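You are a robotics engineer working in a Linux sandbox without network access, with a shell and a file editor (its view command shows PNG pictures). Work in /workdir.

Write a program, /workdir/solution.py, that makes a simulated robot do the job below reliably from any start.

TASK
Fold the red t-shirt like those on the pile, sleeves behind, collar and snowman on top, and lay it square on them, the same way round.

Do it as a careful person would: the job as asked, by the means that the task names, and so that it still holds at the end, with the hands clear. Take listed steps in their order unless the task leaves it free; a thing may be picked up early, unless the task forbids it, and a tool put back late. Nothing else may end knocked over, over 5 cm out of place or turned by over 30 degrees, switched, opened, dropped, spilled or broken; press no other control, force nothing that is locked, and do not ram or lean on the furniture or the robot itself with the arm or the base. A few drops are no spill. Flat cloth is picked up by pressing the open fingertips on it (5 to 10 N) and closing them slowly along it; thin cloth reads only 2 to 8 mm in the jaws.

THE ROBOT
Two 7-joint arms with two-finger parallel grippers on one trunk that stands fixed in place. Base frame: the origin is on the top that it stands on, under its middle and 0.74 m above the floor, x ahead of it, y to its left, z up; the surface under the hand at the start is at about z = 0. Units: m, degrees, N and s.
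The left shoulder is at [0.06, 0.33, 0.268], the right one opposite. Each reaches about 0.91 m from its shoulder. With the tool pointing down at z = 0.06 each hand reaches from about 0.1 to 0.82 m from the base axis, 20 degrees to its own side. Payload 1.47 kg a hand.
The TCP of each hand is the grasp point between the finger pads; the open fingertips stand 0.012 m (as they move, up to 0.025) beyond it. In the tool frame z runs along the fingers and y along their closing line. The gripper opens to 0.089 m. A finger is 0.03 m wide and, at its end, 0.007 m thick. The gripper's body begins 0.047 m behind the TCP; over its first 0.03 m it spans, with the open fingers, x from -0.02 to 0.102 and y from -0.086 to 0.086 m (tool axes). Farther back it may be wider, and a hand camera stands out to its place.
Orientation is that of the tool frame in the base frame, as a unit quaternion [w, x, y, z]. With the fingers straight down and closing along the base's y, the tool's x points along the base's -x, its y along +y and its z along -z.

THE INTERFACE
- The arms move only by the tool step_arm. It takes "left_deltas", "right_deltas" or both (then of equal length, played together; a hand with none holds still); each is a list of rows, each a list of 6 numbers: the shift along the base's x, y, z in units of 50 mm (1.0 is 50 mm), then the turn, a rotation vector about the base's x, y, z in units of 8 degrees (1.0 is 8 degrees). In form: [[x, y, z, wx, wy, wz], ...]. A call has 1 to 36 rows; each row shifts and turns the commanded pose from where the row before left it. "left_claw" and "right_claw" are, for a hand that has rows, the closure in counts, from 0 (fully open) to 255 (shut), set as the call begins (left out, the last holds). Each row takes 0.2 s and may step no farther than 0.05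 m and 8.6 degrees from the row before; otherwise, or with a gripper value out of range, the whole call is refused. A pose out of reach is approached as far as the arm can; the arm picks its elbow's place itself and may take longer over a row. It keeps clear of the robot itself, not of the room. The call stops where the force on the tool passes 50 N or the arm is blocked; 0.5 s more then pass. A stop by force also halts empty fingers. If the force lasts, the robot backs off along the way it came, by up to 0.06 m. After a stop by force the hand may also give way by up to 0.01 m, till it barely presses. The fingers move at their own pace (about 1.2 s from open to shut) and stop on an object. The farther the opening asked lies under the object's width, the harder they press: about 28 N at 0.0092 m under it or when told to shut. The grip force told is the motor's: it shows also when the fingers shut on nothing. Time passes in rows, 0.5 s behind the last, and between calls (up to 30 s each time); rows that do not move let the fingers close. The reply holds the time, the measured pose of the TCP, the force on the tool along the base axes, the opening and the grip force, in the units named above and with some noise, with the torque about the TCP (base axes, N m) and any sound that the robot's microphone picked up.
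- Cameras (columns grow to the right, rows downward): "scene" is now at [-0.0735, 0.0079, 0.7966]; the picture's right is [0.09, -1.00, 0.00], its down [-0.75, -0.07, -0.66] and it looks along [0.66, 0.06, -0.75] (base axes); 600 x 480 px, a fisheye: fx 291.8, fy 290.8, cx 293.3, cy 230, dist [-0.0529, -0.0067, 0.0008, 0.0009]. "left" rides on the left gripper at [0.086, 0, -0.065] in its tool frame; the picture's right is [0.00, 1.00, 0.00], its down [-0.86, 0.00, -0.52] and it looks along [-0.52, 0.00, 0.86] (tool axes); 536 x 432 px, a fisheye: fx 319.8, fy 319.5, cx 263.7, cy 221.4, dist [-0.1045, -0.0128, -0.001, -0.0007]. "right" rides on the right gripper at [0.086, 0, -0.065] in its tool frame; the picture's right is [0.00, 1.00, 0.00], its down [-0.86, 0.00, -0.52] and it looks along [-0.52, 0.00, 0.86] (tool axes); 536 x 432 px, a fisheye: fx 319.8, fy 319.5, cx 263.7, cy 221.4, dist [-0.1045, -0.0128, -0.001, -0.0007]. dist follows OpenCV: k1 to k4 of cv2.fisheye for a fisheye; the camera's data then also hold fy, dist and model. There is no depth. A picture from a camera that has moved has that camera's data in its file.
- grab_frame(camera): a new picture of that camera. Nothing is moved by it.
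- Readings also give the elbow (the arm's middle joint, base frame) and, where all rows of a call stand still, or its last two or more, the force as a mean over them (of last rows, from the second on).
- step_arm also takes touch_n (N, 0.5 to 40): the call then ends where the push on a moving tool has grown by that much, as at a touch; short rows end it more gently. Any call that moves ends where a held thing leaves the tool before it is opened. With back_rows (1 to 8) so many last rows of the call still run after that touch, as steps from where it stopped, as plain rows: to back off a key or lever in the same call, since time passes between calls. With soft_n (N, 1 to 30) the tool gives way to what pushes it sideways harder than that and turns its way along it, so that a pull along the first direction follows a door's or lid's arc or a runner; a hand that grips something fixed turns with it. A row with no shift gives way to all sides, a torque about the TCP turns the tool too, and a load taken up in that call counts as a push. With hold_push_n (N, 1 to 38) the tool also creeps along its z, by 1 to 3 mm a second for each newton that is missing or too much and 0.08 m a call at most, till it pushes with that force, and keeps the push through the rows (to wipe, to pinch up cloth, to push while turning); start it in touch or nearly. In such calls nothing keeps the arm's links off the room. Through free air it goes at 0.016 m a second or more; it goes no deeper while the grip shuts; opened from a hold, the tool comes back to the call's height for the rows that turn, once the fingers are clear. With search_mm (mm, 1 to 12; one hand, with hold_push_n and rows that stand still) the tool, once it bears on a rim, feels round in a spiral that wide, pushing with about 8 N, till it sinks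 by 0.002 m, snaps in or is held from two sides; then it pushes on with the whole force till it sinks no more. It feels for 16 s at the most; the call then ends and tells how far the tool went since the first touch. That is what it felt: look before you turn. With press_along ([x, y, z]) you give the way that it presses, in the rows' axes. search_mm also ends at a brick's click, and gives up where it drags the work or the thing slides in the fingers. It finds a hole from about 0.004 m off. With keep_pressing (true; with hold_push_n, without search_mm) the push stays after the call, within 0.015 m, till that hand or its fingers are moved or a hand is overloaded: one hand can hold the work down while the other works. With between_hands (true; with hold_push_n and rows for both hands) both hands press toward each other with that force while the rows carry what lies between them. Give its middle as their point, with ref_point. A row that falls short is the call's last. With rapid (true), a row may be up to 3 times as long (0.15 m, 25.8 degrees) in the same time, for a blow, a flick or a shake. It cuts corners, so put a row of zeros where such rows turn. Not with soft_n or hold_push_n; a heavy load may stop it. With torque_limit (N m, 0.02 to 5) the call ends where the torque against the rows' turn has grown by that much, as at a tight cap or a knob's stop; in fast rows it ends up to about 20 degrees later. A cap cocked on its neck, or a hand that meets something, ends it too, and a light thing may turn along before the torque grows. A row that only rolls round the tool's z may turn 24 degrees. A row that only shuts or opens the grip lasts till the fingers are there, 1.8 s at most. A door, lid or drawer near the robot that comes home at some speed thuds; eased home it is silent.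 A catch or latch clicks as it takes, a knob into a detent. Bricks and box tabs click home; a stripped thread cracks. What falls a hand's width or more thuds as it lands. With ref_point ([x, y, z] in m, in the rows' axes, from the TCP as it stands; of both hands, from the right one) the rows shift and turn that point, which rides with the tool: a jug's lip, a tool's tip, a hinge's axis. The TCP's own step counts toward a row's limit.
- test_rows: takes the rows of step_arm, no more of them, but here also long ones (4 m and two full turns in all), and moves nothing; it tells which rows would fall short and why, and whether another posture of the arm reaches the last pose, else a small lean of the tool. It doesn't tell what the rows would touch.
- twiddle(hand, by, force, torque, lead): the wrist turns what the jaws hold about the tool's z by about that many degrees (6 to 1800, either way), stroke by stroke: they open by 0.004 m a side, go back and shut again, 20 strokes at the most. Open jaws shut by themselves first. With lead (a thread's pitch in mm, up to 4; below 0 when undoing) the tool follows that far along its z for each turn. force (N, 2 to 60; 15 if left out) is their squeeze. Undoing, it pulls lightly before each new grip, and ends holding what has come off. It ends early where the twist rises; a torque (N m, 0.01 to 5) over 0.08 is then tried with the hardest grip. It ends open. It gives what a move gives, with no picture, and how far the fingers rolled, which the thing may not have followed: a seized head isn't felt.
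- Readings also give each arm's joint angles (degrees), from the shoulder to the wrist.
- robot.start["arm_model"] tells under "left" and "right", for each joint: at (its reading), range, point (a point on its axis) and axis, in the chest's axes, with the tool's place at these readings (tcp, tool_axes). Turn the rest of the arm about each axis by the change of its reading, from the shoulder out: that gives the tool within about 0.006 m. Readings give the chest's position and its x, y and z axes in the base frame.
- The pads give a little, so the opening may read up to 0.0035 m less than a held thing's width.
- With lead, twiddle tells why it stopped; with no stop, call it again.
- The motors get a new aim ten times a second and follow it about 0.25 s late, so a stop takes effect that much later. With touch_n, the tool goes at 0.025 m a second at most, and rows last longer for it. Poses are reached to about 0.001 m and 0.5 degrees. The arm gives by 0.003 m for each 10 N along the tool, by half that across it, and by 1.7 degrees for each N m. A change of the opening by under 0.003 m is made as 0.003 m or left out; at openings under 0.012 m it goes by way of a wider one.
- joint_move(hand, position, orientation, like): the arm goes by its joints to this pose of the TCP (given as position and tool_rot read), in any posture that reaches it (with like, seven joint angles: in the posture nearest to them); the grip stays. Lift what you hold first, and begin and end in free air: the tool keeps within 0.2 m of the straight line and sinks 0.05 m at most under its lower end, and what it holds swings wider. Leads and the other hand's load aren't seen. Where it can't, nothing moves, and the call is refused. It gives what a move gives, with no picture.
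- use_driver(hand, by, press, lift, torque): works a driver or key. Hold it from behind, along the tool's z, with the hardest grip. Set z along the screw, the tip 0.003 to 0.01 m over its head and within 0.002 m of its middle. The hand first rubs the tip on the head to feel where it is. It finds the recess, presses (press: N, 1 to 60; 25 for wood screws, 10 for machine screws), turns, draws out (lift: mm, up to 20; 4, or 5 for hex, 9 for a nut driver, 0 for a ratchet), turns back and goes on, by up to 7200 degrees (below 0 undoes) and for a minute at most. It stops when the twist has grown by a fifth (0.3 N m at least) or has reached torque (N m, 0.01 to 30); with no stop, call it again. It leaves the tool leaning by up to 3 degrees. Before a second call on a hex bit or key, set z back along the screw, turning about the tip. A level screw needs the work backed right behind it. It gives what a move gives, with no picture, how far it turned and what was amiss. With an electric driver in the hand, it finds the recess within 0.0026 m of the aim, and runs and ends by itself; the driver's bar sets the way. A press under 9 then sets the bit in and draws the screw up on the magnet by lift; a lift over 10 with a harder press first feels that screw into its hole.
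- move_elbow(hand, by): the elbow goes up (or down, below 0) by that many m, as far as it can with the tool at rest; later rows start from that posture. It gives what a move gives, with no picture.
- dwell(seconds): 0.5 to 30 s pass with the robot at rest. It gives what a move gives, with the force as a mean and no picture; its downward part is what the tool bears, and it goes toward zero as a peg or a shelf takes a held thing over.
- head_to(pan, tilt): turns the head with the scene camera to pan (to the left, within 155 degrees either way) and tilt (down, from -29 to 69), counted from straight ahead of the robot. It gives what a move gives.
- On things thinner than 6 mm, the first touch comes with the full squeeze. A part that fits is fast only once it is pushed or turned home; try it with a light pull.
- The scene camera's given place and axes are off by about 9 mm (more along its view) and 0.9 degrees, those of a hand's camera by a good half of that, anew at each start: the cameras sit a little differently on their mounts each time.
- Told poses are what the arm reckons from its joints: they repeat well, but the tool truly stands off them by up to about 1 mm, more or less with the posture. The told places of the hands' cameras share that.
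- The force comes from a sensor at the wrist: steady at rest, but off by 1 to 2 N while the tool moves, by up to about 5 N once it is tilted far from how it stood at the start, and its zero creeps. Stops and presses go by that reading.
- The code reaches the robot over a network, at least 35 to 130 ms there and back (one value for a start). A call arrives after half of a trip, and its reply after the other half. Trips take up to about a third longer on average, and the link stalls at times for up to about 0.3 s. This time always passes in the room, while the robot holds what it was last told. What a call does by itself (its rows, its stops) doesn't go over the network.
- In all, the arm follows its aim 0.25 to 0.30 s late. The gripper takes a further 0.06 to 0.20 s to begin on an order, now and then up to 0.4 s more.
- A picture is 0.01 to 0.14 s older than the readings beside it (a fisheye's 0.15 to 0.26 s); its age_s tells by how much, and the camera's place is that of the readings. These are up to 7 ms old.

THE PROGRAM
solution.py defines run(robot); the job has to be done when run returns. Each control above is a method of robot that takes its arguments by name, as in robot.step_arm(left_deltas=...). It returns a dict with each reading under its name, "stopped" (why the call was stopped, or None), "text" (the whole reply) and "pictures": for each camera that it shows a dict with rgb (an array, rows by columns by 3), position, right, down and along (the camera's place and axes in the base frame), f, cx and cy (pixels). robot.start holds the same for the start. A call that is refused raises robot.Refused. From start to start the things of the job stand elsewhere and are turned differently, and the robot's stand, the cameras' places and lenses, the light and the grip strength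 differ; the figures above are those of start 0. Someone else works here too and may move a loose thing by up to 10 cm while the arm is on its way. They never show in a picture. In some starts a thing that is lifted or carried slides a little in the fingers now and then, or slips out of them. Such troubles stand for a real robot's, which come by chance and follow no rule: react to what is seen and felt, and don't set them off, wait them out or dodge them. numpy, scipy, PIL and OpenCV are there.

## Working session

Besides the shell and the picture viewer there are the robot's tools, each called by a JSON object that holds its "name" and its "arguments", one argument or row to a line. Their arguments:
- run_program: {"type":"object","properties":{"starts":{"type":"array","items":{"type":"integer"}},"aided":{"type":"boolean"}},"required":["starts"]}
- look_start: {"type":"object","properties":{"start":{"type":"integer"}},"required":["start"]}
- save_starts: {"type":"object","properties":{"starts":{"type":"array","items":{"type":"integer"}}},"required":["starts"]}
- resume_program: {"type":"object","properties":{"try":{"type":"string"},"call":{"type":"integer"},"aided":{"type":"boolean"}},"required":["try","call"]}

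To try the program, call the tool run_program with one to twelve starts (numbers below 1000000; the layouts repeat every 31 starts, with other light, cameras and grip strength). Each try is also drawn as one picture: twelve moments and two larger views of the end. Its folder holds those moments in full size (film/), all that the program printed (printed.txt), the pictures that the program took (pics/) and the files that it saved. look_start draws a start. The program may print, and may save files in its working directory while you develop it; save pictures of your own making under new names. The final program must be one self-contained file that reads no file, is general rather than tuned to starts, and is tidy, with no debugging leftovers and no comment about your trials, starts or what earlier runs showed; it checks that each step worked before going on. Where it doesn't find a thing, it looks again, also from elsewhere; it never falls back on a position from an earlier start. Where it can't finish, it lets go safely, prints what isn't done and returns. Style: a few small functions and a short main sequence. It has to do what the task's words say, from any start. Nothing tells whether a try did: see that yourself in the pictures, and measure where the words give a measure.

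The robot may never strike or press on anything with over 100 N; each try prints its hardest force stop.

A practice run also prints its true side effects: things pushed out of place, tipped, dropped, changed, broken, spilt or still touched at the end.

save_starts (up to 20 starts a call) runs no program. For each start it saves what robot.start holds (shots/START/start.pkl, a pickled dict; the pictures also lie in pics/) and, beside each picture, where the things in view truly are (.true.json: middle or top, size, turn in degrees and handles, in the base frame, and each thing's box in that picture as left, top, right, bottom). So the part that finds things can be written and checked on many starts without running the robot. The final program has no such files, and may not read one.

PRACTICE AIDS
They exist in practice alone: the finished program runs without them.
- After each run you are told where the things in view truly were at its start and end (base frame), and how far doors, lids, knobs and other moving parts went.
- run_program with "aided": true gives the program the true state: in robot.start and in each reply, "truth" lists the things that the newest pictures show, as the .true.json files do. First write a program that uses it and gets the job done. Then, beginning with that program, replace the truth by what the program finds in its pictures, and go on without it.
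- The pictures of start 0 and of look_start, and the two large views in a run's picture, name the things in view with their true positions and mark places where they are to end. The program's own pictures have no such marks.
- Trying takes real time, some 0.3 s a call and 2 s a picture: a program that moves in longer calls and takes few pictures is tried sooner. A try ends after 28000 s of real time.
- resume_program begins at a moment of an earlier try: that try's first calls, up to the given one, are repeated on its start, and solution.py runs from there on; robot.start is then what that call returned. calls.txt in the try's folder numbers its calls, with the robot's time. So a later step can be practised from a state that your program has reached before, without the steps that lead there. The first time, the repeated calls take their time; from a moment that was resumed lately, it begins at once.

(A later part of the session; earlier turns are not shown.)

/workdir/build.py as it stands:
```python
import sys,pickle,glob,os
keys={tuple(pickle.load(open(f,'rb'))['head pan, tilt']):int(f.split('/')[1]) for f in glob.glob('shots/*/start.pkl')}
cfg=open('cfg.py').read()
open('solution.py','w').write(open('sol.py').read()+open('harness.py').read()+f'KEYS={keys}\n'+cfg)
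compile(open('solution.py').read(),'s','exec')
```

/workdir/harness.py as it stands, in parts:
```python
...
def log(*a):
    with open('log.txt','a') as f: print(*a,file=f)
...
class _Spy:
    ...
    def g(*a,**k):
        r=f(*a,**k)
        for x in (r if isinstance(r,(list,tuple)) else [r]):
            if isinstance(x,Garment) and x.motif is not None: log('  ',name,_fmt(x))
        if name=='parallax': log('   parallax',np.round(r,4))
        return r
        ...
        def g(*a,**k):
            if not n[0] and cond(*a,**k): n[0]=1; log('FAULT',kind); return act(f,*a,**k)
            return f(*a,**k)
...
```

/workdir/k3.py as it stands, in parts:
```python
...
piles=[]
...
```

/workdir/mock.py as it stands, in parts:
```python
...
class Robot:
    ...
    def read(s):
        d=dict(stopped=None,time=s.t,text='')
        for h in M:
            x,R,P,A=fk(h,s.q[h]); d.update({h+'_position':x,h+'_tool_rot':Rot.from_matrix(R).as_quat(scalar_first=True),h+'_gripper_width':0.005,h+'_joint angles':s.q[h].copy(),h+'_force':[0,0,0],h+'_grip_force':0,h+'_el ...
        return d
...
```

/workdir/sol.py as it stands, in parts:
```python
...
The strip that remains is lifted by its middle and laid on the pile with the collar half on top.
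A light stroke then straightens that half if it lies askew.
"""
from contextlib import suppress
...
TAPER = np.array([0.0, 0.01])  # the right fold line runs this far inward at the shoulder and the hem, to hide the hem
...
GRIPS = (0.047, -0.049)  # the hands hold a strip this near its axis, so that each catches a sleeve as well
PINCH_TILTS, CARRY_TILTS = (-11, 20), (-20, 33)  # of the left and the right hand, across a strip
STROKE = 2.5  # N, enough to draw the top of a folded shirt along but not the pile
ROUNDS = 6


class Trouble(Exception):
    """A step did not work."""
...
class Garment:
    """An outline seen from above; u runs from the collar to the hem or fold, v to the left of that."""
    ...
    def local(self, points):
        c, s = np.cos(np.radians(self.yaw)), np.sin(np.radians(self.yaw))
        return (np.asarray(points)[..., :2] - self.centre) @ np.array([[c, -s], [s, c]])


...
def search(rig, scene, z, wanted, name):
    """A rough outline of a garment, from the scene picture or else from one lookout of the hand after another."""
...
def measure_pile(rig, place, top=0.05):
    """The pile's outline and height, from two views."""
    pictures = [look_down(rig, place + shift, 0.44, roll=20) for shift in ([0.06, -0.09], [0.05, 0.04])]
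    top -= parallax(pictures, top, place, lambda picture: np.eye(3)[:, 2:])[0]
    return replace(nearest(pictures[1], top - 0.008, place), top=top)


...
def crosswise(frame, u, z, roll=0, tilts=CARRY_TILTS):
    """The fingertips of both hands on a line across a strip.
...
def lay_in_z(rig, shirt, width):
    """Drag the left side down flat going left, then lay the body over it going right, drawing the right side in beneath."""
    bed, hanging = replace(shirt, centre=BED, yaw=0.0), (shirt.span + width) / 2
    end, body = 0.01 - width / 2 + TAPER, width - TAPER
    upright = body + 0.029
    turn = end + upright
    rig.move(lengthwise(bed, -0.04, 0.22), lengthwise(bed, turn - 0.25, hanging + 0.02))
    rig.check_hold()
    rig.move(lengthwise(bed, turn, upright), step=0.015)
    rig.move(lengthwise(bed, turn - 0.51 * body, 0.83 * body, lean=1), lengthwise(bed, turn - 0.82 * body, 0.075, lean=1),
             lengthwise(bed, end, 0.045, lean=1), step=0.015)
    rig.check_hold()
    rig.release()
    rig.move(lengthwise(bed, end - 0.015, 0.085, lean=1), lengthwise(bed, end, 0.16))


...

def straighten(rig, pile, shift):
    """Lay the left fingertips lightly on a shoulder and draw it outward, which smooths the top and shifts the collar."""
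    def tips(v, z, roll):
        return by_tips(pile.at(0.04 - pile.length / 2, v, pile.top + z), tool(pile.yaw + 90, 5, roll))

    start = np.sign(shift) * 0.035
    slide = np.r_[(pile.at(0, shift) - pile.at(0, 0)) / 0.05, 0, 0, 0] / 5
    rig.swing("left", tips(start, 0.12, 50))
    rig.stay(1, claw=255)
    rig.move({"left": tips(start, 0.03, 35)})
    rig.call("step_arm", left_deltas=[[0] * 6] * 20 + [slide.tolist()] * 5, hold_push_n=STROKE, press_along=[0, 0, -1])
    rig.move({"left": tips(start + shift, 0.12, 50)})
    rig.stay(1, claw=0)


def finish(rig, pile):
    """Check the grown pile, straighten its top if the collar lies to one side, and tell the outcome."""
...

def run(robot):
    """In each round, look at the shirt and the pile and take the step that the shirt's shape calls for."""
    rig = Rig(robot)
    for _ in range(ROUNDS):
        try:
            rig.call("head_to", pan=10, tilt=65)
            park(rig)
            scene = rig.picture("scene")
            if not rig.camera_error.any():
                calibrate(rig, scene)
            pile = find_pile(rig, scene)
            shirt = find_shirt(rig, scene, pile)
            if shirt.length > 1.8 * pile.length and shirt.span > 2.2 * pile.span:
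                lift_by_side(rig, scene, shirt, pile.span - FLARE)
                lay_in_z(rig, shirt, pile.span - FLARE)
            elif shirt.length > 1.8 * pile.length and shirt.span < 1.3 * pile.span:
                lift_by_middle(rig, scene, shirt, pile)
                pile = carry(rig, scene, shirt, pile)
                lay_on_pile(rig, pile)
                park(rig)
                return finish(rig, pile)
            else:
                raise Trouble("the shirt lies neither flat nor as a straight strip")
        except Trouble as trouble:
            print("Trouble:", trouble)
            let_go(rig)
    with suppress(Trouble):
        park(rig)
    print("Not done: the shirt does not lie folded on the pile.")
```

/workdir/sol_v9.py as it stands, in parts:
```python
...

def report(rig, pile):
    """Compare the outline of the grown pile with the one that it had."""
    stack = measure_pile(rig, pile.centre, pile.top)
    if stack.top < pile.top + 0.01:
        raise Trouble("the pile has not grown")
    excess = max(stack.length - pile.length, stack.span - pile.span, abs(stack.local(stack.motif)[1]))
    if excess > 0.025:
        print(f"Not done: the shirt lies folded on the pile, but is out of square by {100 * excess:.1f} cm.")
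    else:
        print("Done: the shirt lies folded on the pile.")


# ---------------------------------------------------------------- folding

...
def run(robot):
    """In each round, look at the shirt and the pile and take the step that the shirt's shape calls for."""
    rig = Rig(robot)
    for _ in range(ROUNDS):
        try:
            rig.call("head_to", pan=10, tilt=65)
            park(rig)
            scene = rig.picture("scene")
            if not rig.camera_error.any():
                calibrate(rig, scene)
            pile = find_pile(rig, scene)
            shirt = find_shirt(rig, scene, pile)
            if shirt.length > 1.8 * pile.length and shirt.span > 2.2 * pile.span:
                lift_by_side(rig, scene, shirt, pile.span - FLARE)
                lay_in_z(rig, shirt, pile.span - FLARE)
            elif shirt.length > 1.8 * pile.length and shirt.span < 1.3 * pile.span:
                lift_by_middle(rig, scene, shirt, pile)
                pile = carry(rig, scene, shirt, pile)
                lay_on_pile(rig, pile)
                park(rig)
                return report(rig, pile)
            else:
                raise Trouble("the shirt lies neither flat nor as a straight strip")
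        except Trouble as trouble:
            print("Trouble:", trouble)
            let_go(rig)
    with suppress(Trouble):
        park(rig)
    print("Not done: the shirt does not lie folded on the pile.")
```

```bash
cd /workdir && python3 - <<'E'
import re
s=open('sol.py').read()
s=s.replace("A light stroke then straightens that half if it lies askew.\n","")
s=s.replace("STROKE = 2.5  # N, enough to draw the top of a folded shirt along but not the pile\n","")
a=s.index("def straighten("); b=s.index("def run(")
s=s[:a]+'''def report(rig, pile):
    """Measure the grown pile against the old one and tell the outcome."""
    stack = measure_pile(rig, pile.centre, pile.top)
    if stack.top < pile.top + 0.01:
        raise Trouble("the pile has not grown")
    excess = max(stack.length - pile.length, stack.span - pile.span, abs(pile.local(stack.collar)[1]))
    if excess > 0.025:
        print(f"Not done: the shirt lies on the pile, but is out of square by {100 * excess:.1f} cm.")
    else:
        print("Done: the shirt lies folded on the pile.")


'''+s[b:]
s=s.replace("return finish(rig, pile)","return report(rig, pile)")
open('sol.py','w').write(s); open('sol_v12.py','w').write(s)
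s=s.replace("end, body = 0.01 - width / 2 + TAPER, width - TAPER","end, body = 0.01 - width / 2 + TAPER, width - TAPER - np.array(LT)").replace("ROUNDS = 6","ROUNDS = 6\nLT = (0.0, 0.0)")
open('dev.py','w').write(s)
E
sed -i "s/open('sol.py')/open('dev.py')/" build.py; ls shots | sort -n | tr '\n' ' '
cat > cfg.py <<'E'
COMMON=dict(GRIPS=(0.056,-0.040))
VARIANTS={}
TRACE=['nearest','measure_pile']
E
python3 build.py; cat > gw3.py <<'E'
import sys,glob,re,json,numpy as np,ev2
for pat in sys.argv[1:]:
  for d in sorted(glob.glob(f'runs/{pat}_start*'),key=lambda d:int(d.split('start')[1])):
    L=open(d+'/log.txt').read().split('\n')
    S={l.split()[1]:json.loads(l.split(None,2)[2]) for l in L if l.startswith('   S ')}
    if 'end' not in S or 'up' not in S: print(d,'?'); continue
    mp=[l for l in L if 'measure_pile' in l][-1]; g=lambda l,k:round(1000*float(re.search(' '+k+r'=([-\d.]+)',l).group(1)))
    e=S['end']
    print(d.split('start')[1].ljust(4),'tips',S['strip'][2][1],S['strip'][3][1],'| up',S['up'][2][1],S['up'][3][1],'| end',e[2][1],e[3][1],'hem',e[0][1],e[1][1],'neck',e[4][1],'W',g(mp,'W'),'sp',g(mp,'span'),'L',g(mp,'L'))
E
python3 gw3.py 051
```

```text
0 1 2 3 4 5 6 7 8 9 10 11 12 13 14 15 16 17 18 19 20 21 22 23 24 25 26 27 28 29 30 31 32 33 34 35 36 37 38 39 40 41 42 43 44 45 46 47 48 49 50 51 1    tips -63 62 | up -53 58 | end -54 55 hem -55 13 neck -2 W 164 sp 188 L 205
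9    tips -53 58 | up -20 42 | end -21 35 hem -49 44 neck -10 W 169 sp 186 L 198
10   tips -63 60 | up -19 53 | end -25 50 hem -34 25 neck -10 W 164 sp 171 L 196
18   tips -55 60 | up -28 52 | end -33 56 hem -25 26 neck -3 W 164 sp 179 L 196
20   tips -54 55 | up -45 49 | end -43 50 hem -59 41 neck -4 W 168 sp 194 L 201
24   tips -70 58 | up -66 51 | end -72 49 hem -31 13 neck -19 W 156 sp 170 L 189
29   tips -59 58 | up -48 45 | end -48 47 hem -41 23 neck -12 W 167 sp 175 L 203
32   tips -53 59 | up -24 59 | end -15 47 hem -45 27 neck -6 W 166 sp 185 L 192
33   tips -54 58 | up -14 52 | end -21 55 hem -25 7 neck -14 W 162 sp 168 L 190
55   tips -66 59 | up -55 55 | end -61 52 hem -48 20 neck -6 W 162 sp 181 L 196
72   tips -62 58 | up -50 51 | end -57 51 hem -24 26 neck -3 W 165 sp 170 L 196
78   tips -54 61 | up -49 49 | end -54 46 hem -30 25 neck -18 W 162 sp 175 L 192
```

{"name": "run_program", "arguments": {
  "starts": [20,29,32,33,96,102,106,108,109,116,117,119],
  "aided": true
}}

```text
start 20: the program ran to its end; ended at 131 s after 82 calls; force stops 0; side effects: none; picture: runs/075_start20/film.png
truly, at the start (base frame, m): red t-shirt middle [0.255, -0.03, 0.002], its own corners (two of the hem, then the upper outer ends) [[0.473, -0.163, 0.002], [0.446, 0.137, 0.003], [0.134, 0.19, 0.003], [0.174, -0.269, 0.003]], the middle of its top edge [0.076, -0.046, 0.002], 100% lying open; folded red t-shirt middle [0.28, 0.35, 0.051], turned 112.0 degrees; folded red t-shirt middle [0.279, 0.354, 0.03], turned 113.0 degrees; folded red t-shirt middle [0.276, 0.345, 0.01], turned 110.0 degrees; yarn peg middle [0.253, -0.52, 0.065], turned 90.0 degrees; yarn peg middle [0.197, -0.52, 0.065], turned 90.0 degrees; yarn peg middle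 [0.253, -0.575, 0.065], turned 90.0 degrees
truly, at the end (base frame, m): red t-shirt middle [0.29, 0.361, 0.074], its own corners (two of the hem, then the upper outer ends) [[0.204, 0.305, 0.071], [0.185, 0.349, 0.076], [0.294, 0.305, 0.071], [0.238, 0.401, 0.08]], the middle of its top edge [0.209, 0.32, 0.072], 25% lying open; folded red t-shirt middle [0.28, 0.35, 0.051], turned 112.0 degrees; yarn peg middle [0.253, -0.52, 0.065], turned 90.0 degrees; folded red t-shirt middle [0.279, 0.354, 0.03], turned 113.0 degrees; yarn peg middle [0.197, -0.52, 0.065], turned 90.0 degrees; folded red t-shirt middle [0.276, 0.345, 0.01], turned 110.0 degrees; yarn peg middle [0.253, -0.575, 0.065], turned 90.0 degrees; yarn peg middle [0.197, -0.575, 0.065], turned 90.0 degrees; peg block middle [0.225, -0.59, 0.015], turned 90.0 degrees; swift arm middle [0.37, -0.63, 0.008], turned 90.0 degrees
Done: the shirt lies folded on the pile.

start 29: the program ran to its end; ended at 134 s after 82 calls; force stops 0; side effects: none; picture: runs/075_start29/film.png
truly, at the start (base frame, m): red t-shirt middle [0.255, -0.03, 0.002], its own corners (two of the hem, then the upper outer ends) [[0.473, -0.163, 0.002], [0.446, 0.137, 0.003], [0.134, 0.19, 0.003], [0.174, -0.269, 0.003]], the middle of its top edge [0.076, -0.046, 0.002], 100% lying open; yarn peg middle [0.253, -0.52, 0.065], turned 90.0 degrees; folded red t-shirt middle [0.327, 0.375, 0.051], turned 99.0 degrees; folded red t-shirt middle [0.327, 0.379, 0.03], turned 101.0 degrees; yarn peg middle [0.197, -0.52, 0.065], turned 90.0 degrees; folded red t-shirt middle [0.323, 0.372, 0.01], turned 98.0 degrees; yarn peg middle [0.253, -0.575, 0.065], turned 90.0 degrees; yarn peg middle [0.197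, -0.575, 0.065], turned 90.0 degrees; swift arm middle [0.37, -0.63, 0.008], turned 90.0 degrees
truly, at the end (base frame, m): red t-shirt middle [0.34, 0.384, 0.075], its own corners (two of the hem, then the upper outer ends) [[0.245, 0.348, 0.07], [0.241, 0.396, 0.069], [0.336, 0.327, 0.072], [0.299, 0.438, 0.089]], the middle of its top edge [0.245, 0.371, 0.073], 24% lying open; folded red t-shirt middle [0.327, 0.375, 0.051], turned 99.0 degrees; yarn peg middle [0.253, -0.52, 0.065], turned 90.0 degrees; folded red t-shirt middle [0.327, 0.379, 0.03], turned 101.0 degrees; yarn peg middle [0.197, -0.52, 0.065], turned 90.0 degrees; folded red t-shirt middle [0.323, 0.372, 0.01], turned 98.0 degrees; yarn peg middle [0.253, -0.575, 0.065], turned 90.0 degrees; yarn peg middle [0.197, -0.575, 0.065], turned 90.0 degrees; peg block middle [0.225, -0.59, 0.015], turned 90.0 degrees; swift arm middle [0.37, -0.63, 0.008], turned 90.0 degrees
Done: the shirt lies folded on the pile.

start 32: the program ran to its end; ended at 137 s after 82 calls; force stops 0; side effects: none; picture: runs/075_start32/film.png
truly, at the start (base frame, m): red t-shirt middle [0.255, 0.02, 0.002], its own corners (two of the hem, then the upper outer ends) [[0.473, -0.113, 0.002], [0.446, 0.187, 0.003], [0.134, 0.24, 0.003], [0.174, -0.219, 0.003]], the middle of its top edge [0.076, 0.004, 0.002], 100% lying open; folded red t-shirt middle [0.25, 0.424, 0.051], turned 70.0 degrees; folded red t-shirt middle [0.256, 0.431, 0.03], turned 71.0 degrees; folded red t-shirt middle [0.25, 0.427, 0.01], turned 68.0 degrees; yarn peg middle [0.253, -0.47, 0.065], turned 90.0 degrees; yarn peg middle [0.197, -0.47, 0.065], turned 90.0 degrees
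truly, at the end (base frame, m): red t-shirt middle [0.262, 0.426, 0.073], its own corners (two of the hem, then the upper outer ends) [[0.173, 0.448, 0.07], [0.189, 0.494, 0.075], [0.224, 0.388, 0.07], [0.238, 0.485, 0.075]], the middle of its top edge [0.17, 0.451, 0.074], 26% lying open; yarn peg middle [0.253, -0.47, 0.065], turned 90.0 degrees; folded red t-shirt middle [0.25, 0.424, 0.051], turned 70.0 degrees; yarn peg middle [0.197, -0.47, 0.065], turned 90.0 degrees; yarn peg middle [0.253, -0.525, 0.065], turned 90.0 degrees; folded red t-shirt middle [0.256, 0.431, 0.03], turned 71.0 degrees; yarn peg middle [0.197, -0.525, 0.065], turned 90.0 degrees; folded red t-shirt middle [0.25, 0.427, 0.01], turned 68.0 degrees; peg block middle [0.225, -0.54, 0.015], turned 90.0 degrees; swift arm middle [0.37, -0.58, 0.008], turned 90.0 degrees
Done: the shirt lies folded on the pile.

start 33: the program ran to its end; ended at 133 s after 82 calls; force stops 0; side effects: none; picture: runs/075_start33/film.png
truly, at the start (base frame, m): red t-shirt middle [0.255, -0.03, 0.002], its own corners (two of the hem, then the upper outer ends) [[0.473, -0.163, 0.002], [0.446, 0.137, 0.003], [0.134, 0.19, 0.003], [0.174, -0.269, 0.003]], the middle of its top edge [0.076, -0.046, 0.002], 100% lying open; folded red t-shirt middle [0.281, 0.327, 0.051], turned 79.0 degrees; folded red t-shirt middle [0.284, 0.334, 0.03], turned 80.0 degrees; yarn peg middle [0.253, -0.52, 0.065], turned 90.0 degrees; folded red t-shirt middle [0.278, 0.329, 0.01], turned 78.0 degrees; yarn peg middle [0.253, -0.575, 0.065], turned 90.0 degrees; yarn peg middle [0.197, -0.52, 0.065], turned 90.0 degrees; swift arm middle [0.37, -0.63, 0.008], turned 90.0 degrees; yarn peg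 middle [0.197, -0.575, 0.065], turned 90.0 degrees
truly, at the end (base frame, m): red t-shirt middle [0.298, 0.326, 0.075], its own corners (two of the hem, then the upper outer ends) [[0.207, 0.331, 0.07], [0.216, 0.367, 0.07], [0.262, 0.284, 0.079], [0.279, 0.393, 0.077]], the middle of its top edge [0.199, 0.343, 0.075], 26% lying open; folded red t-shirt middle [0.281, 0.327, 0.051], turned 79.0 degrees; yarn peg middle [0.253, -0.52, 0.065], turned 90.0 degrees; folded red t-shirt middle [0.284, 0.334, 0.03], turned 80.0 degrees; yarn peg middle [0.197, -0.52, 0.065], turned 90.0 degrees; folded red t-shirt middle [0.278, 0.329, 0.01], turned 78.0 degrees; yarn peg middle [0.253, -0.575, 0.065], turned 90.0 degrees; yarn peg middle [0.197, -0.575, 0.065], turned 90.0 degrees; peg block middle [0.225, -0.59, 0.015], turned 90.0 degrees; swift arm middle [0.37, -0.63, 0.008], turned 90.0 degrees
Done: the shirt lies folded on the pile.

start 96: the program ran to its end; ended at 132 s after 82 calls; force stops 0; side effects: none; picture: runs/075_start96/film.png
truly, at the start (base frame, m): red t-shirt middle [0.255, -0.03, 0.002], its own corners (two of the hem, then the upper outer ends) [[0.473, -0.163, 0.002], [0.446, 0.137, 0.003], [0.134, 0.19, 0.003], [0.174, -0.269, 0.003]], the middle of its top edge [0.076, -0.046, 0.002], 100% lying open; folded red t-shirt middle [0.285, 0.364, 0.051], turned 90.0 degrees; folded red t-shirt middle [0.285, 0.37, 0.03], turned 91.0 degrees; yarn peg middle [0.253, -0.52, 0.065], turned 90.0 degrees; folded red t-shirt middle [0.28, 0.364, 0.01], turned 88.0 degrees
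truly, at the end (base frame, m): red t-shirt middle [0.298, 0.37, 0.074], its own corners (two of the hem, then the upper outer ends) [[0.202, 0.345, 0.067], [0.204, 0.393, 0.07], [0.28, 0.325, 0.07], [0.264, 0.43, 0.089]], the middle of its top edge [0.198, 0.369, 0.068], 26% lying open; folded red t-shirt middle [0.285, 0.364, 0.051], turned 90.0 degrees; yarn peg middle [0.253, -0.52, 0.065], turned 90.0 degrees; folded red t-shirt middle [0.286, 0.37, 0.03], turned 91.0 degrees; yarn peg middle [0.197, -0.52, 0.065], turned 90.0 degrees; folded red t-shirt middle [0.28, 0.364, 0.01], turned 88.0 degrees; yarn peg middle [0.253, -0.575, 0.065], turned 90.0 degrees; yarn peg middle [0.197, -0.575, 0.065], turned 90.0 degrees; peg block middle [0.225, -0.59, 0.015], turned 90.0 degrees; swift arm middle [0.37, -0.63, 0.008], turned 90.0 degrees
Done: the shirt lies folded on the pile.

start 102: the program ran to its end; ended at 128 s after 82 calls; force stops 0; side effects: none; picture: runs/075_start102/film.png
truly, at the start (base frame, m): red t-shirt middle [0.255, -0.03, 0.002], its own corners (two of the hem, then the upper outer ends) [[0.473, -0.163, 0.002], [0.446, 0.137, 0.003], [0.134, 0.19, 0.003], [0.174, -0.269, 0.003]], the middle of its top edge [0.076, -0.046, 0.002], 100% lying open; folded red t-shirt middle [0.318, 0.307, 0.051], turned 115.0 degrees; yarn peg middle [0.253, -0.52, 0.065], turned 90.0 degrees; folded red t-shirt middle [0.317, 0.313, 0.03], turned 116.0 degrees; folded red t-shirt middle [0.314, 0.304, 0.01], turned 113.0 degrees; yarn peg middle [0.253, -0.575, 0.065], turned 90.0 degrees; swift arm middle [0.37, -0.63, 0.008], turned 90.0 degrees
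truly, at the end (base frame, m): red t-shirt middle [0.327, 0.316, 0.074], its own corners (two of the hem, then the upper outer ends) [[0.251, 0.264, 0.073], [0.231, 0.298, 0.071], [0.318, 0.265, 0.071], [0.267, 0.348, 0.075]], the middle of its top edge [0.251, 0.267, 0.076], 25% lying open; folded red t-shirt middle [0.318, 0.307, 0.051], turned 115.0 degrees; yarn peg middle [0.253, -0.52, 0.065], turned 90.0 degrees; folded red t-shirt middle [0.317, 0.313, 0.03], turned 116.0 degrees; yarn peg middle [0.197, -0.52, 0.065], turned 90.0 degrees; folded red t-shirt middle [0.314, 0.304, 0.01], turned 113.0 degrees; yarn peg middle [0.253, -0.575, 0.065], turned 90.0 degrees; yarn peg middle [0.197, -0.575, 0.065], turned 90.0 degrees; peg block middle [0.225, -0.59, 0.015], turned 90.0 degrees; swift arm middle [0.37, -0.63, 0.008], turned 90.0 degrees
Done: the shirt lies folded on the pile.

start 106: the program ran to its end; ended at 138 s after 82 calls; force stops 0; side effects: none; picture: runs/075_start106/film.png
truly, at the start (base frame, m): red t-shirt middle [0.255, -0.03, 0.002], its own corners (two of the hem, then the upper outer ends) [[0.473, -0.163, 0.002], [0.446, 0.137, 0.003], [0.134, 0.19, 0.003], [0.174, -0.269, 0.003]], the middle of its top edge [0.076, -0.046, 0.002], 100% lying open; folded red t-shirt middle [0.322, 0.348, 0.051], turned 96.0 degrees; folded red t-shirt middle [0.322, 0.351, 0.03], turned 97.0 degrees; folded red t-shirt middle [0.317, 0.345, 0.01], turned 94.0 degrees; yarn peg middle [0.253, -0.52, 0.065], turned 90.0 degrees; yarn peg middle [0.197, -0.52, 0.065], turned 90.0 degrees; yarn peg middle [0.253, -0.575, 0.065], turned 90.0 degrees
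truly, at the end (base frame, m): red t-shirt middle [0.34, 0.352, 0.075], its own corners (two of the hem, then the upper outer ends) [[0.252, 0.333, 0.069], [0.253, 0.385, 0.07], [0.324, 0.302, 0.071], [0.306, 0.405, 0.077]], the middle of its top edge [0.237, 0.336, 0.067], 25% lying open; folded red t-shirt middle [0.322, 0.348, 0.051], turned 96.0 degrees; yarn peg middle [0.253, -0.52, 0.065], turned 90.0 degrees; folded red t-shirt middle [0.322, 0.351, 0.03], turned 97.0 degrees; yarn peg middle [0.197, -0.52, 0.065], turned 90.0 degrees; folded red t-shirt middle [0.317, 0.345, 0.01], turned 94.0 degrees; yarn peg middle [0.253, -0.575, 0.065], turned 90.0 degrees; yarn peg middle [0.197, -0.575, 0.065], turned 90.0 degrees; peg block middle [0.225, -0.59, 0.015], turned 90.0 degrees; swift arm middle [0.37, -0.63, 0.008], turned 90.0 degrees
Done: the shirt lies folded on the pile.

start 108: the program ran to its end; ended at 136 s after 82 calls; force stops 0; side effects: none; picture: runs/075_start108/film.png
truly, at the start (base frame, m): red t-shirt middle [0.255, -0.03, 0.002], its own corners (two of the hem, then the upper outer ends) [[0.473, -0.163, 0.002], [0.446, 0.137, 0.003], [0.134, 0.19, 0.003], [0.174, -0.269, 0.003]], the middle of its top edge [0.076, -0.046, 0.002], 100% lying open; folded red t-shirt middle [0.285, 0.386, 0.051], turned 98.0 degrees; yarn peg middle [0.253, -0.52, 0.065], turned 90.0 degrees; folded red t-shirt middle [0.285, 0.39, 0.03], turned 99.0 degrees; folded red t-shirt middle [0.28, 0.383, 0.01], turned 97.0 degrees; yarn peg middle [0.197, -0.52, 0.065], turned 90.0 degrees; yarn peg middle [0.253, -0.575, 0.065], turned 90.0 degrees
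truly, at the end (base frame, m): red t-shirt middle [0.298, 0.394, 0.075], its own corners (two of the hem, then the upper outer ends) [[0.201, 0.374, 0.076], [0.204, 0.401, 0.071], [0.274, 0.354, 0.07], [0.254, 0.433, 0.078]], the middle of its top edge [0.205, 0.376, 0.081], 26% lying open; folded red t-shirt middle [0.285, 0.386, 0.051], turned 98.0 degrees; yarn peg middle [0.253, -0.52, 0.065], turned 90.0 degrees; folded red t-shirt middle [0.285, 0.39, 0.03], turned 99.0 degrees; yarn peg middle [0.197, -0.52, 0.065], turned 90.0 degrees; folded red t-shirt middle [0.28, 0.383, 0.01], turned 97.0 degrees; yarn peg middle [0.253, -0.575, 0.065], turned 90.0 degrees; yarn peg middle [0.197, -0.575, 0.065], turned 90.0 degrees; peg block middle [0.225, -0.59, 0.015], turned 90.0 degrees; swift arm middle [0.37, -0.63, 0.008], turned 90.0 degrees
Done: the shirt lies folded on the pile.

start 109: the program ran to its end; ended at 132 s after 82 calls; force stops 0; side effects: none; picture: runs/075_start109/film.png
truly, at the start (base frame, m): red t-shirt middle [0.255, -0.03, 0.002], its own corners (two of the hem, then the upper outer ends) [[0.473, -0.163, 0.002], [0.446, 0.137, 0.003], [0.134, 0.19, 0.003], [0.174, -0.269, 0.003]], the middle of its top edge [0.076, -0.046, 0.002], 100% lying open; yarn peg middle [0.253, -0.52, 0.065], turned 90.0 degrees; folded red t-shirt middle [0.276, 0.336, 0.051], turned 121.0 degrees; yarn peg middle [0.197, -0.52, 0.065], turned 90.0 degrees; folded red t-shirt middle [0.275, 0.346, 0.03], turned 122.0 degrees; yarn peg middle [0.253, -0.575, 0.065], turned 90.0 degrees; folded red t-shirt middle [0.274, 0.337, 0.01], turned 120.0 degrees; yarn peg middle [0.197, -0.575, 0.065], turned 90.0 degrees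; swift arm middle [0.37, -0.63, 0.008], turned 90.0 degrees; peg block middle [0.225, -0.59, 0.015], turned 90.0 degrees
truly, at the end (base frame, m): red t-shirt middle [0.284, 0.348, 0.074], its own corners (two of the hem, then the upper outer ends) [[0.225, 0.269, 0.068], [0.18, 0.327, 0.069], [0.298, 0.295, 0.071], [0.23, 0.382, 0.079]], the middle of its top edge [0.206, 0.293, 0.068], 26% lying open; folded red t-shirt middle [0.276, 0.336, 0.051], turned 121.0 degrees; yarn peg middle [0.253, -0.52, 0.065], turned 90.0 degrees; folded red t-shirt middle [0.275, 0.346, 0.03], turned 122.0 degrees; yarn peg middle [0.197, -0.52, 0.065], turned 90.0 degrees; folded red t-shirt middle [0.274, 0.337, 0.01], turned 120.0 degrees; yarn peg middle [0.253, -0.575, 0.065], turned 90.0 degrees; yarn peg middle [0.197, -0.575, 0.065], turned 90.0 degrees; peg block middle [0.225, -0.59, 0.015], turned 90.0 degrees; swift arm middle [0.37, -0.63, 0.008], turned 90.0 degrees
Done: the shirt lies folded on the pile.

start 116: the program ran to its end; ended at 131 s after 82 calls; force stops 0; side effects: none; picture: runs/075_start116/film.png
truly, at the start (base frame, m): red t-shirt middle [0.255, -0.03, 0.002], its own corners (two of the hem, then the upper outer ends) [[0.473, -0.163, 0.002], [0.446, 0.137, 0.003], [0.134, 0.19, 0.003], [0.174, -0.269, 0.003]], the middle of its top edge [0.076, -0.046, 0.002], 100% lying open; folded red t-shirt middle [0.357, 0.366, 0.051], turned 97.0 degrees; folded red t-shirt middle [0.357, 0.37, 0.03], turned 98.0 degrees; yarn peg middle [0.253, -0.52, 0.065], turned 90.0 degrees; folded red t-shirt middle [0.352, 0.363, 0.01], turned 96.0 degrees; yarn peg middle [0.197, -0.52, 0.065], turned 90.0 degrees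; yarn peg middle [0.253, -0.575, 0.065], turned 90.0 degrees
truly, at the end (base frame, m): red t-shirt middle [0.368, 0.372, 0.074], its own corners (two of the hem, then the upper outer ends) [[0.276, 0.333, 0.068], [0.266, 0.402, 0.071], [0.341, 0.338, 0.07], [0.327, 0.422, 0.077]], the middle of its top edge [0.276, 0.35, 0.069], 27% lying open; folded red t-shirt middle [0.357, 0.366, 0.051], turned 97.0 degrees; yarn peg middle [0.253, -0.52, 0.065], turned 90.0 degrees; folded red t-shirt middle [0.357, 0.37, 0.03], turned 98.0 degrees; yarn peg middle [0.197, -0.52, 0.065], turned 90.0 degrees; folded red t-shirt middle [0.352, 0.363, 0.01], turned 96.0 degrees; yarn peg middle [0.253, -0.575, 0.065], turned 90.0 degrees; yarn peg middle [0.197, -0.575, 0.065], turned 90.0 degrees; peg block middle [0.225, -0.59, 0.015], turned 90.0 degrees; swift arm middle [0.37, -0.63, 0.008], turned 90.0 degrees
Done: the shirt lies folded on the pile.

start 117: the program ran to its end; ended at 129 s after 82 calls; force stops 0; side effects: none; picture: runs/075_start117/film.png
truly, at the start (base frame, m): red t-shirt middle [0.255, -0.03, 0.002], its own corners (two of the hem, then the upper outer ends) [[0.473, -0.163, 0.002], [0.446, 0.137, 0.003], [0.134, 0.19, 0.003], [0.174, -0.269, 0.003]], the middle of its top edge [0.076, -0.046, 0.002], 100% lying open; folded red t-shirt middle [0.272, 0.386, 0.051], turned 115.0 degrees; folded red t-shirt middle [0.272, 0.392, 0.03], turned 116.0 degrees; folded red t-shirt middle [0.269, 0.383, 0.01], turned 114.0 degrees; yarn peg middle [0.253, -0.52, 0.065], turned 90.0 degrees; yarn peg middle [0.197, -0.52, 0.065], turned 90.0 degrees
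truly, at the end (base frame, m): red t-shirt middle [0.283, 0.398, 0.074], its own corners (two of the hem, then the upper outer ends) [[0.209, 0.337, 0.072], [0.194, 0.372, 0.071], [0.261, 0.358, 0.073], [0.225, 0.439, 0.078]], the middle of its top edge [0.196, 0.358, 0.073], 27% lying open; folded red t-shirt middle [0.273, 0.386, 0.051], turned 115.0 degrees; yarn peg middle [0.253, -0.52, 0.065], turned 90.0 degrees; folded red t-shirt middle [0.272, 0.392, 0.03], turned 116.0 degrees; yarn peg middle [0.197, -0.52, 0.065], turned 90.0 degrees; folded red t-shirt middle [0.269, 0.383, 0.01], turned 114.0 degrees; yarn peg middle [0.253, -0.575, 0.065], turned 90.0 degrees; yarn peg middle [0.197, -0.575, 0.065], turned 90.0 degrees; peg block middle [0.225, -0.59, 0.015], turned 90.0 degrees; swift arm middle [0.37, -0.63, 0.008], turned 90.0 degrees
Done: the shirt lies folded on the pile.

start 119: the program ran to its end; ended at 129 s after 82 calls; force stops 0; side effects: none; picture: runs/075_start119/film.png
truly, at the start (base frame, m): red t-shirt middle [0.255, -0.03, 0.002], its own corners (two of the hem, then the upper outer ends) [[0.473, -0.163, 0.002], [0.446, 0.137, 0.003], [0.134, 0.19, 0.003], [0.174, -0.269, 0.003]], the middle of its top edge [0.076, -0.046, 0.002], 100% lying open; yarn peg middle [0.253, -0.52, 0.065], turned 90.0 degrees; folded red t-shirt middle [0.286, 0.363, 0.051], turned 62.0 degrees; yarn peg middle [0.253, -0.575, 0.065], turned 90.0 degrees; yarn peg middle [0.197, -0.52, 0.065], turned 90.0 degrees; folded red t-shirt middle [0.295, 0.369, 0.03], turned 63.0 degrees; folded red t-shirt middle [0.287, 0.365, 0.01], turned 60.0 degrees; swift arm middle [0.37, -0.63, 0.008], turned 90.0 degrees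; yarn peg middle [0.197, -0.575, 0.065], turned 90.0 degrees
truly, at the end (base frame, m): red t-shirt middle [0.298, 0.362, 0.074], its own corners (two of the hem, then the upper outer ends) [[0.221, 0.397, 0.076], [0.24, 0.426, 0.079], [0.248, 0.359, 0.071], [0.28, 0.421, 0.079]], the middle of its top edge [0.208, 0.398, 0.071], 27% lying open; folded red t-shirt middle [0.286, 0.363, 0.051], turned 62.0 degrees; yarn peg middle [0.253, -0.52, 0.065], turned 90.0 degrees; folded red t-shirt middle [0.295, 0.369, 0.03], turned 63.0 degrees; yarn peg middle [0.197, -0.52, 0.065], turned 90.0 degrees; folded red t-shirt middle [0.287, 0.365, 0.01], turned 60.0 degrees; yarn peg middle [0.253, -0.575, 0.065], turned 90.0 degrees; yarn peg middle [0.197, -0.575, 0.065], turned 90.0 degrees; peg block middle [0.225, -0.59, 0.015], turned 90.0 degrees; swift arm middle [0.37, -0.63, 0.008], turned 90.0 degrees
Done: the shirt lies folded on the pile.
```

```bash
cd /workdir && cp sol.py solution.py; r=$(ls runs | tail -1 | cut -c1-3); python3 gw3.py $r; python3 ev2.py $r -q
```

```text
20   tips -65 62 | up -55 51 | end -51 60 hem -16 32 neck -4 W 157 sp 162 L 190
29   tips -66 65 | up -53 58 | end -52 64 hem -15 33 neck 8 W 155 sp 162 L 195
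32   tips -58 58 | up -56 37 | end -47 49 hem -7 41 neck -5 W 157 sp 169 L 197
33   tips -63 62 | up -54 55 | end -49 61 hem -13 24 neck -3 W 161 sp 166 L 197
96   tips -50 58 | up -47 52 | end -40 65 hem -20 28 neck 4 W 155 sp 165 L 199
102  tips -59 62 | up -51 52 | end -42 55 hem -13 26 neck -11 W 153 sp 162 L 192
106  tips -58 55 | up -55 48 | end -50 54 hem -12 39 neck -8 W 160 sp 166 L 194
108  tips -53 56 | up -47 51 | end -32 49 hem -1 25 neck 0 W 158 sp 177 L 195
109  tips -62 59 | up -57 50 | end -49 61 hem -32 41 neck -2 W 157 sp 166 L 190
116  tips -49 59 | up -37 52 | end -29 56 hem -26 44 neck -9 W 157 sp 181 L 195
117  tips -52 60 | up -44 59 | end -21 67 hem -18 20 neck 7 W 160 sp 178 L 197
119  tips -54 45 | up -30 44 | end -24 46 hem -3 31 neck -8 W 160 sp 174 L 195
        left right fold collar dW dL stick fill motif yaw rough
075 mean 2.7 -1.1 4.9 6.6 1.6 11.5 5.1 89.3 -5.4 -3.2 4.2 | sd 4.3 3.5 2.5 2.6 6.6 2.2 2.6 1.5 4.2 2.4 1.0 | stick>15: 0 >12: 0 max edge 11
```

View /workdir/tmp/e.png

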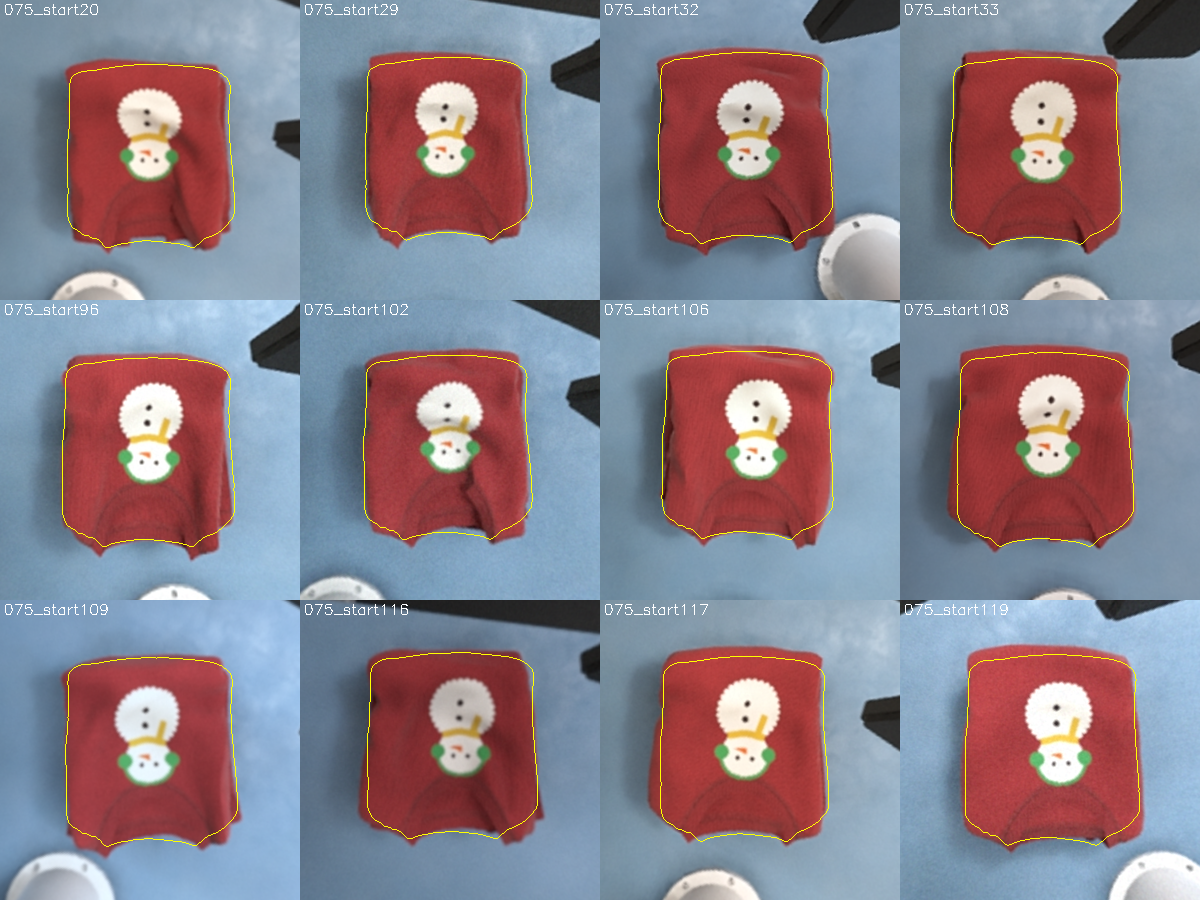

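```bash
cd /workdir && cat > rm.py <<'E'
import numpy as np,dev as sol
from k3 import piles
from scipy.spatial.transform import Rotation as Ro
def ang(R):
    h,r,t=(R*Ro.from_euler('X',180,degrees=True).inv()).as_euler('ZXY',degrees=True); return round(-t),round(r)
for G,T in (((0.047,-0.049),(-20,33)),((0.056,-0.040),(-20,33)),((0.056,-0.040),(-18,27))):
    sol.GRIPS=G; out=[]
    for n in range(31):
        c,al=piles[n]; p=sol.Garment(np.array(c),al,0.187,top=0.058); worst=[-99,99]
        for u,z,r in ((-0.083,0.2,55),(-0.109,0.14,55),(0.0,0.1,40),(0.061,0.025,35)):
            P=sol.crosswise(p,u,p.top+z,r,T); worst=[max(worst[0],ang(P['left'][1])[0]),min(worst[1],ang(P['right'][1])[1]-r)]
        if worst!=[T[0],0]: out.append(f'{n}:{worst[0]},{worst[1]}')
    print(G,T,*out)
E
python3 rm.py; cat > cfg.py <<'E'
COMMON=dict(GRIPS=(0.056,-0.040),CARRY_TILTS=(-18,27))
VARIANTS={}
TRACE=['nearest','measure_pile']
E
python3 build.py
```

```text
(0.047, -0.049) (-20, 33) 9:-20,-13 14:-20,-3 15:-19,0 16:-14,-19 20:-16,-12 23:-20,-10 24:-8,-23 29:-19,-9
(0.056, -0.04) (-20, 33) 4:-19,-3 9:-20,-14 14:-20,-4 15:-17,-2 16:-13,-20 20:-16,-13 23:-20,-13 24:-7,-25 29:-18,-11
(0.056, -0.04) (-18, 27) 4:-18,-12 9:-18,-19 13:-18,-5 14:-18,-11 15:-17,-11 16:-13,-24 19:-18,-5 20:-16,-19 23:-18,-20 24:-7,-29 28:-18,-6 29:-18,-19
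```

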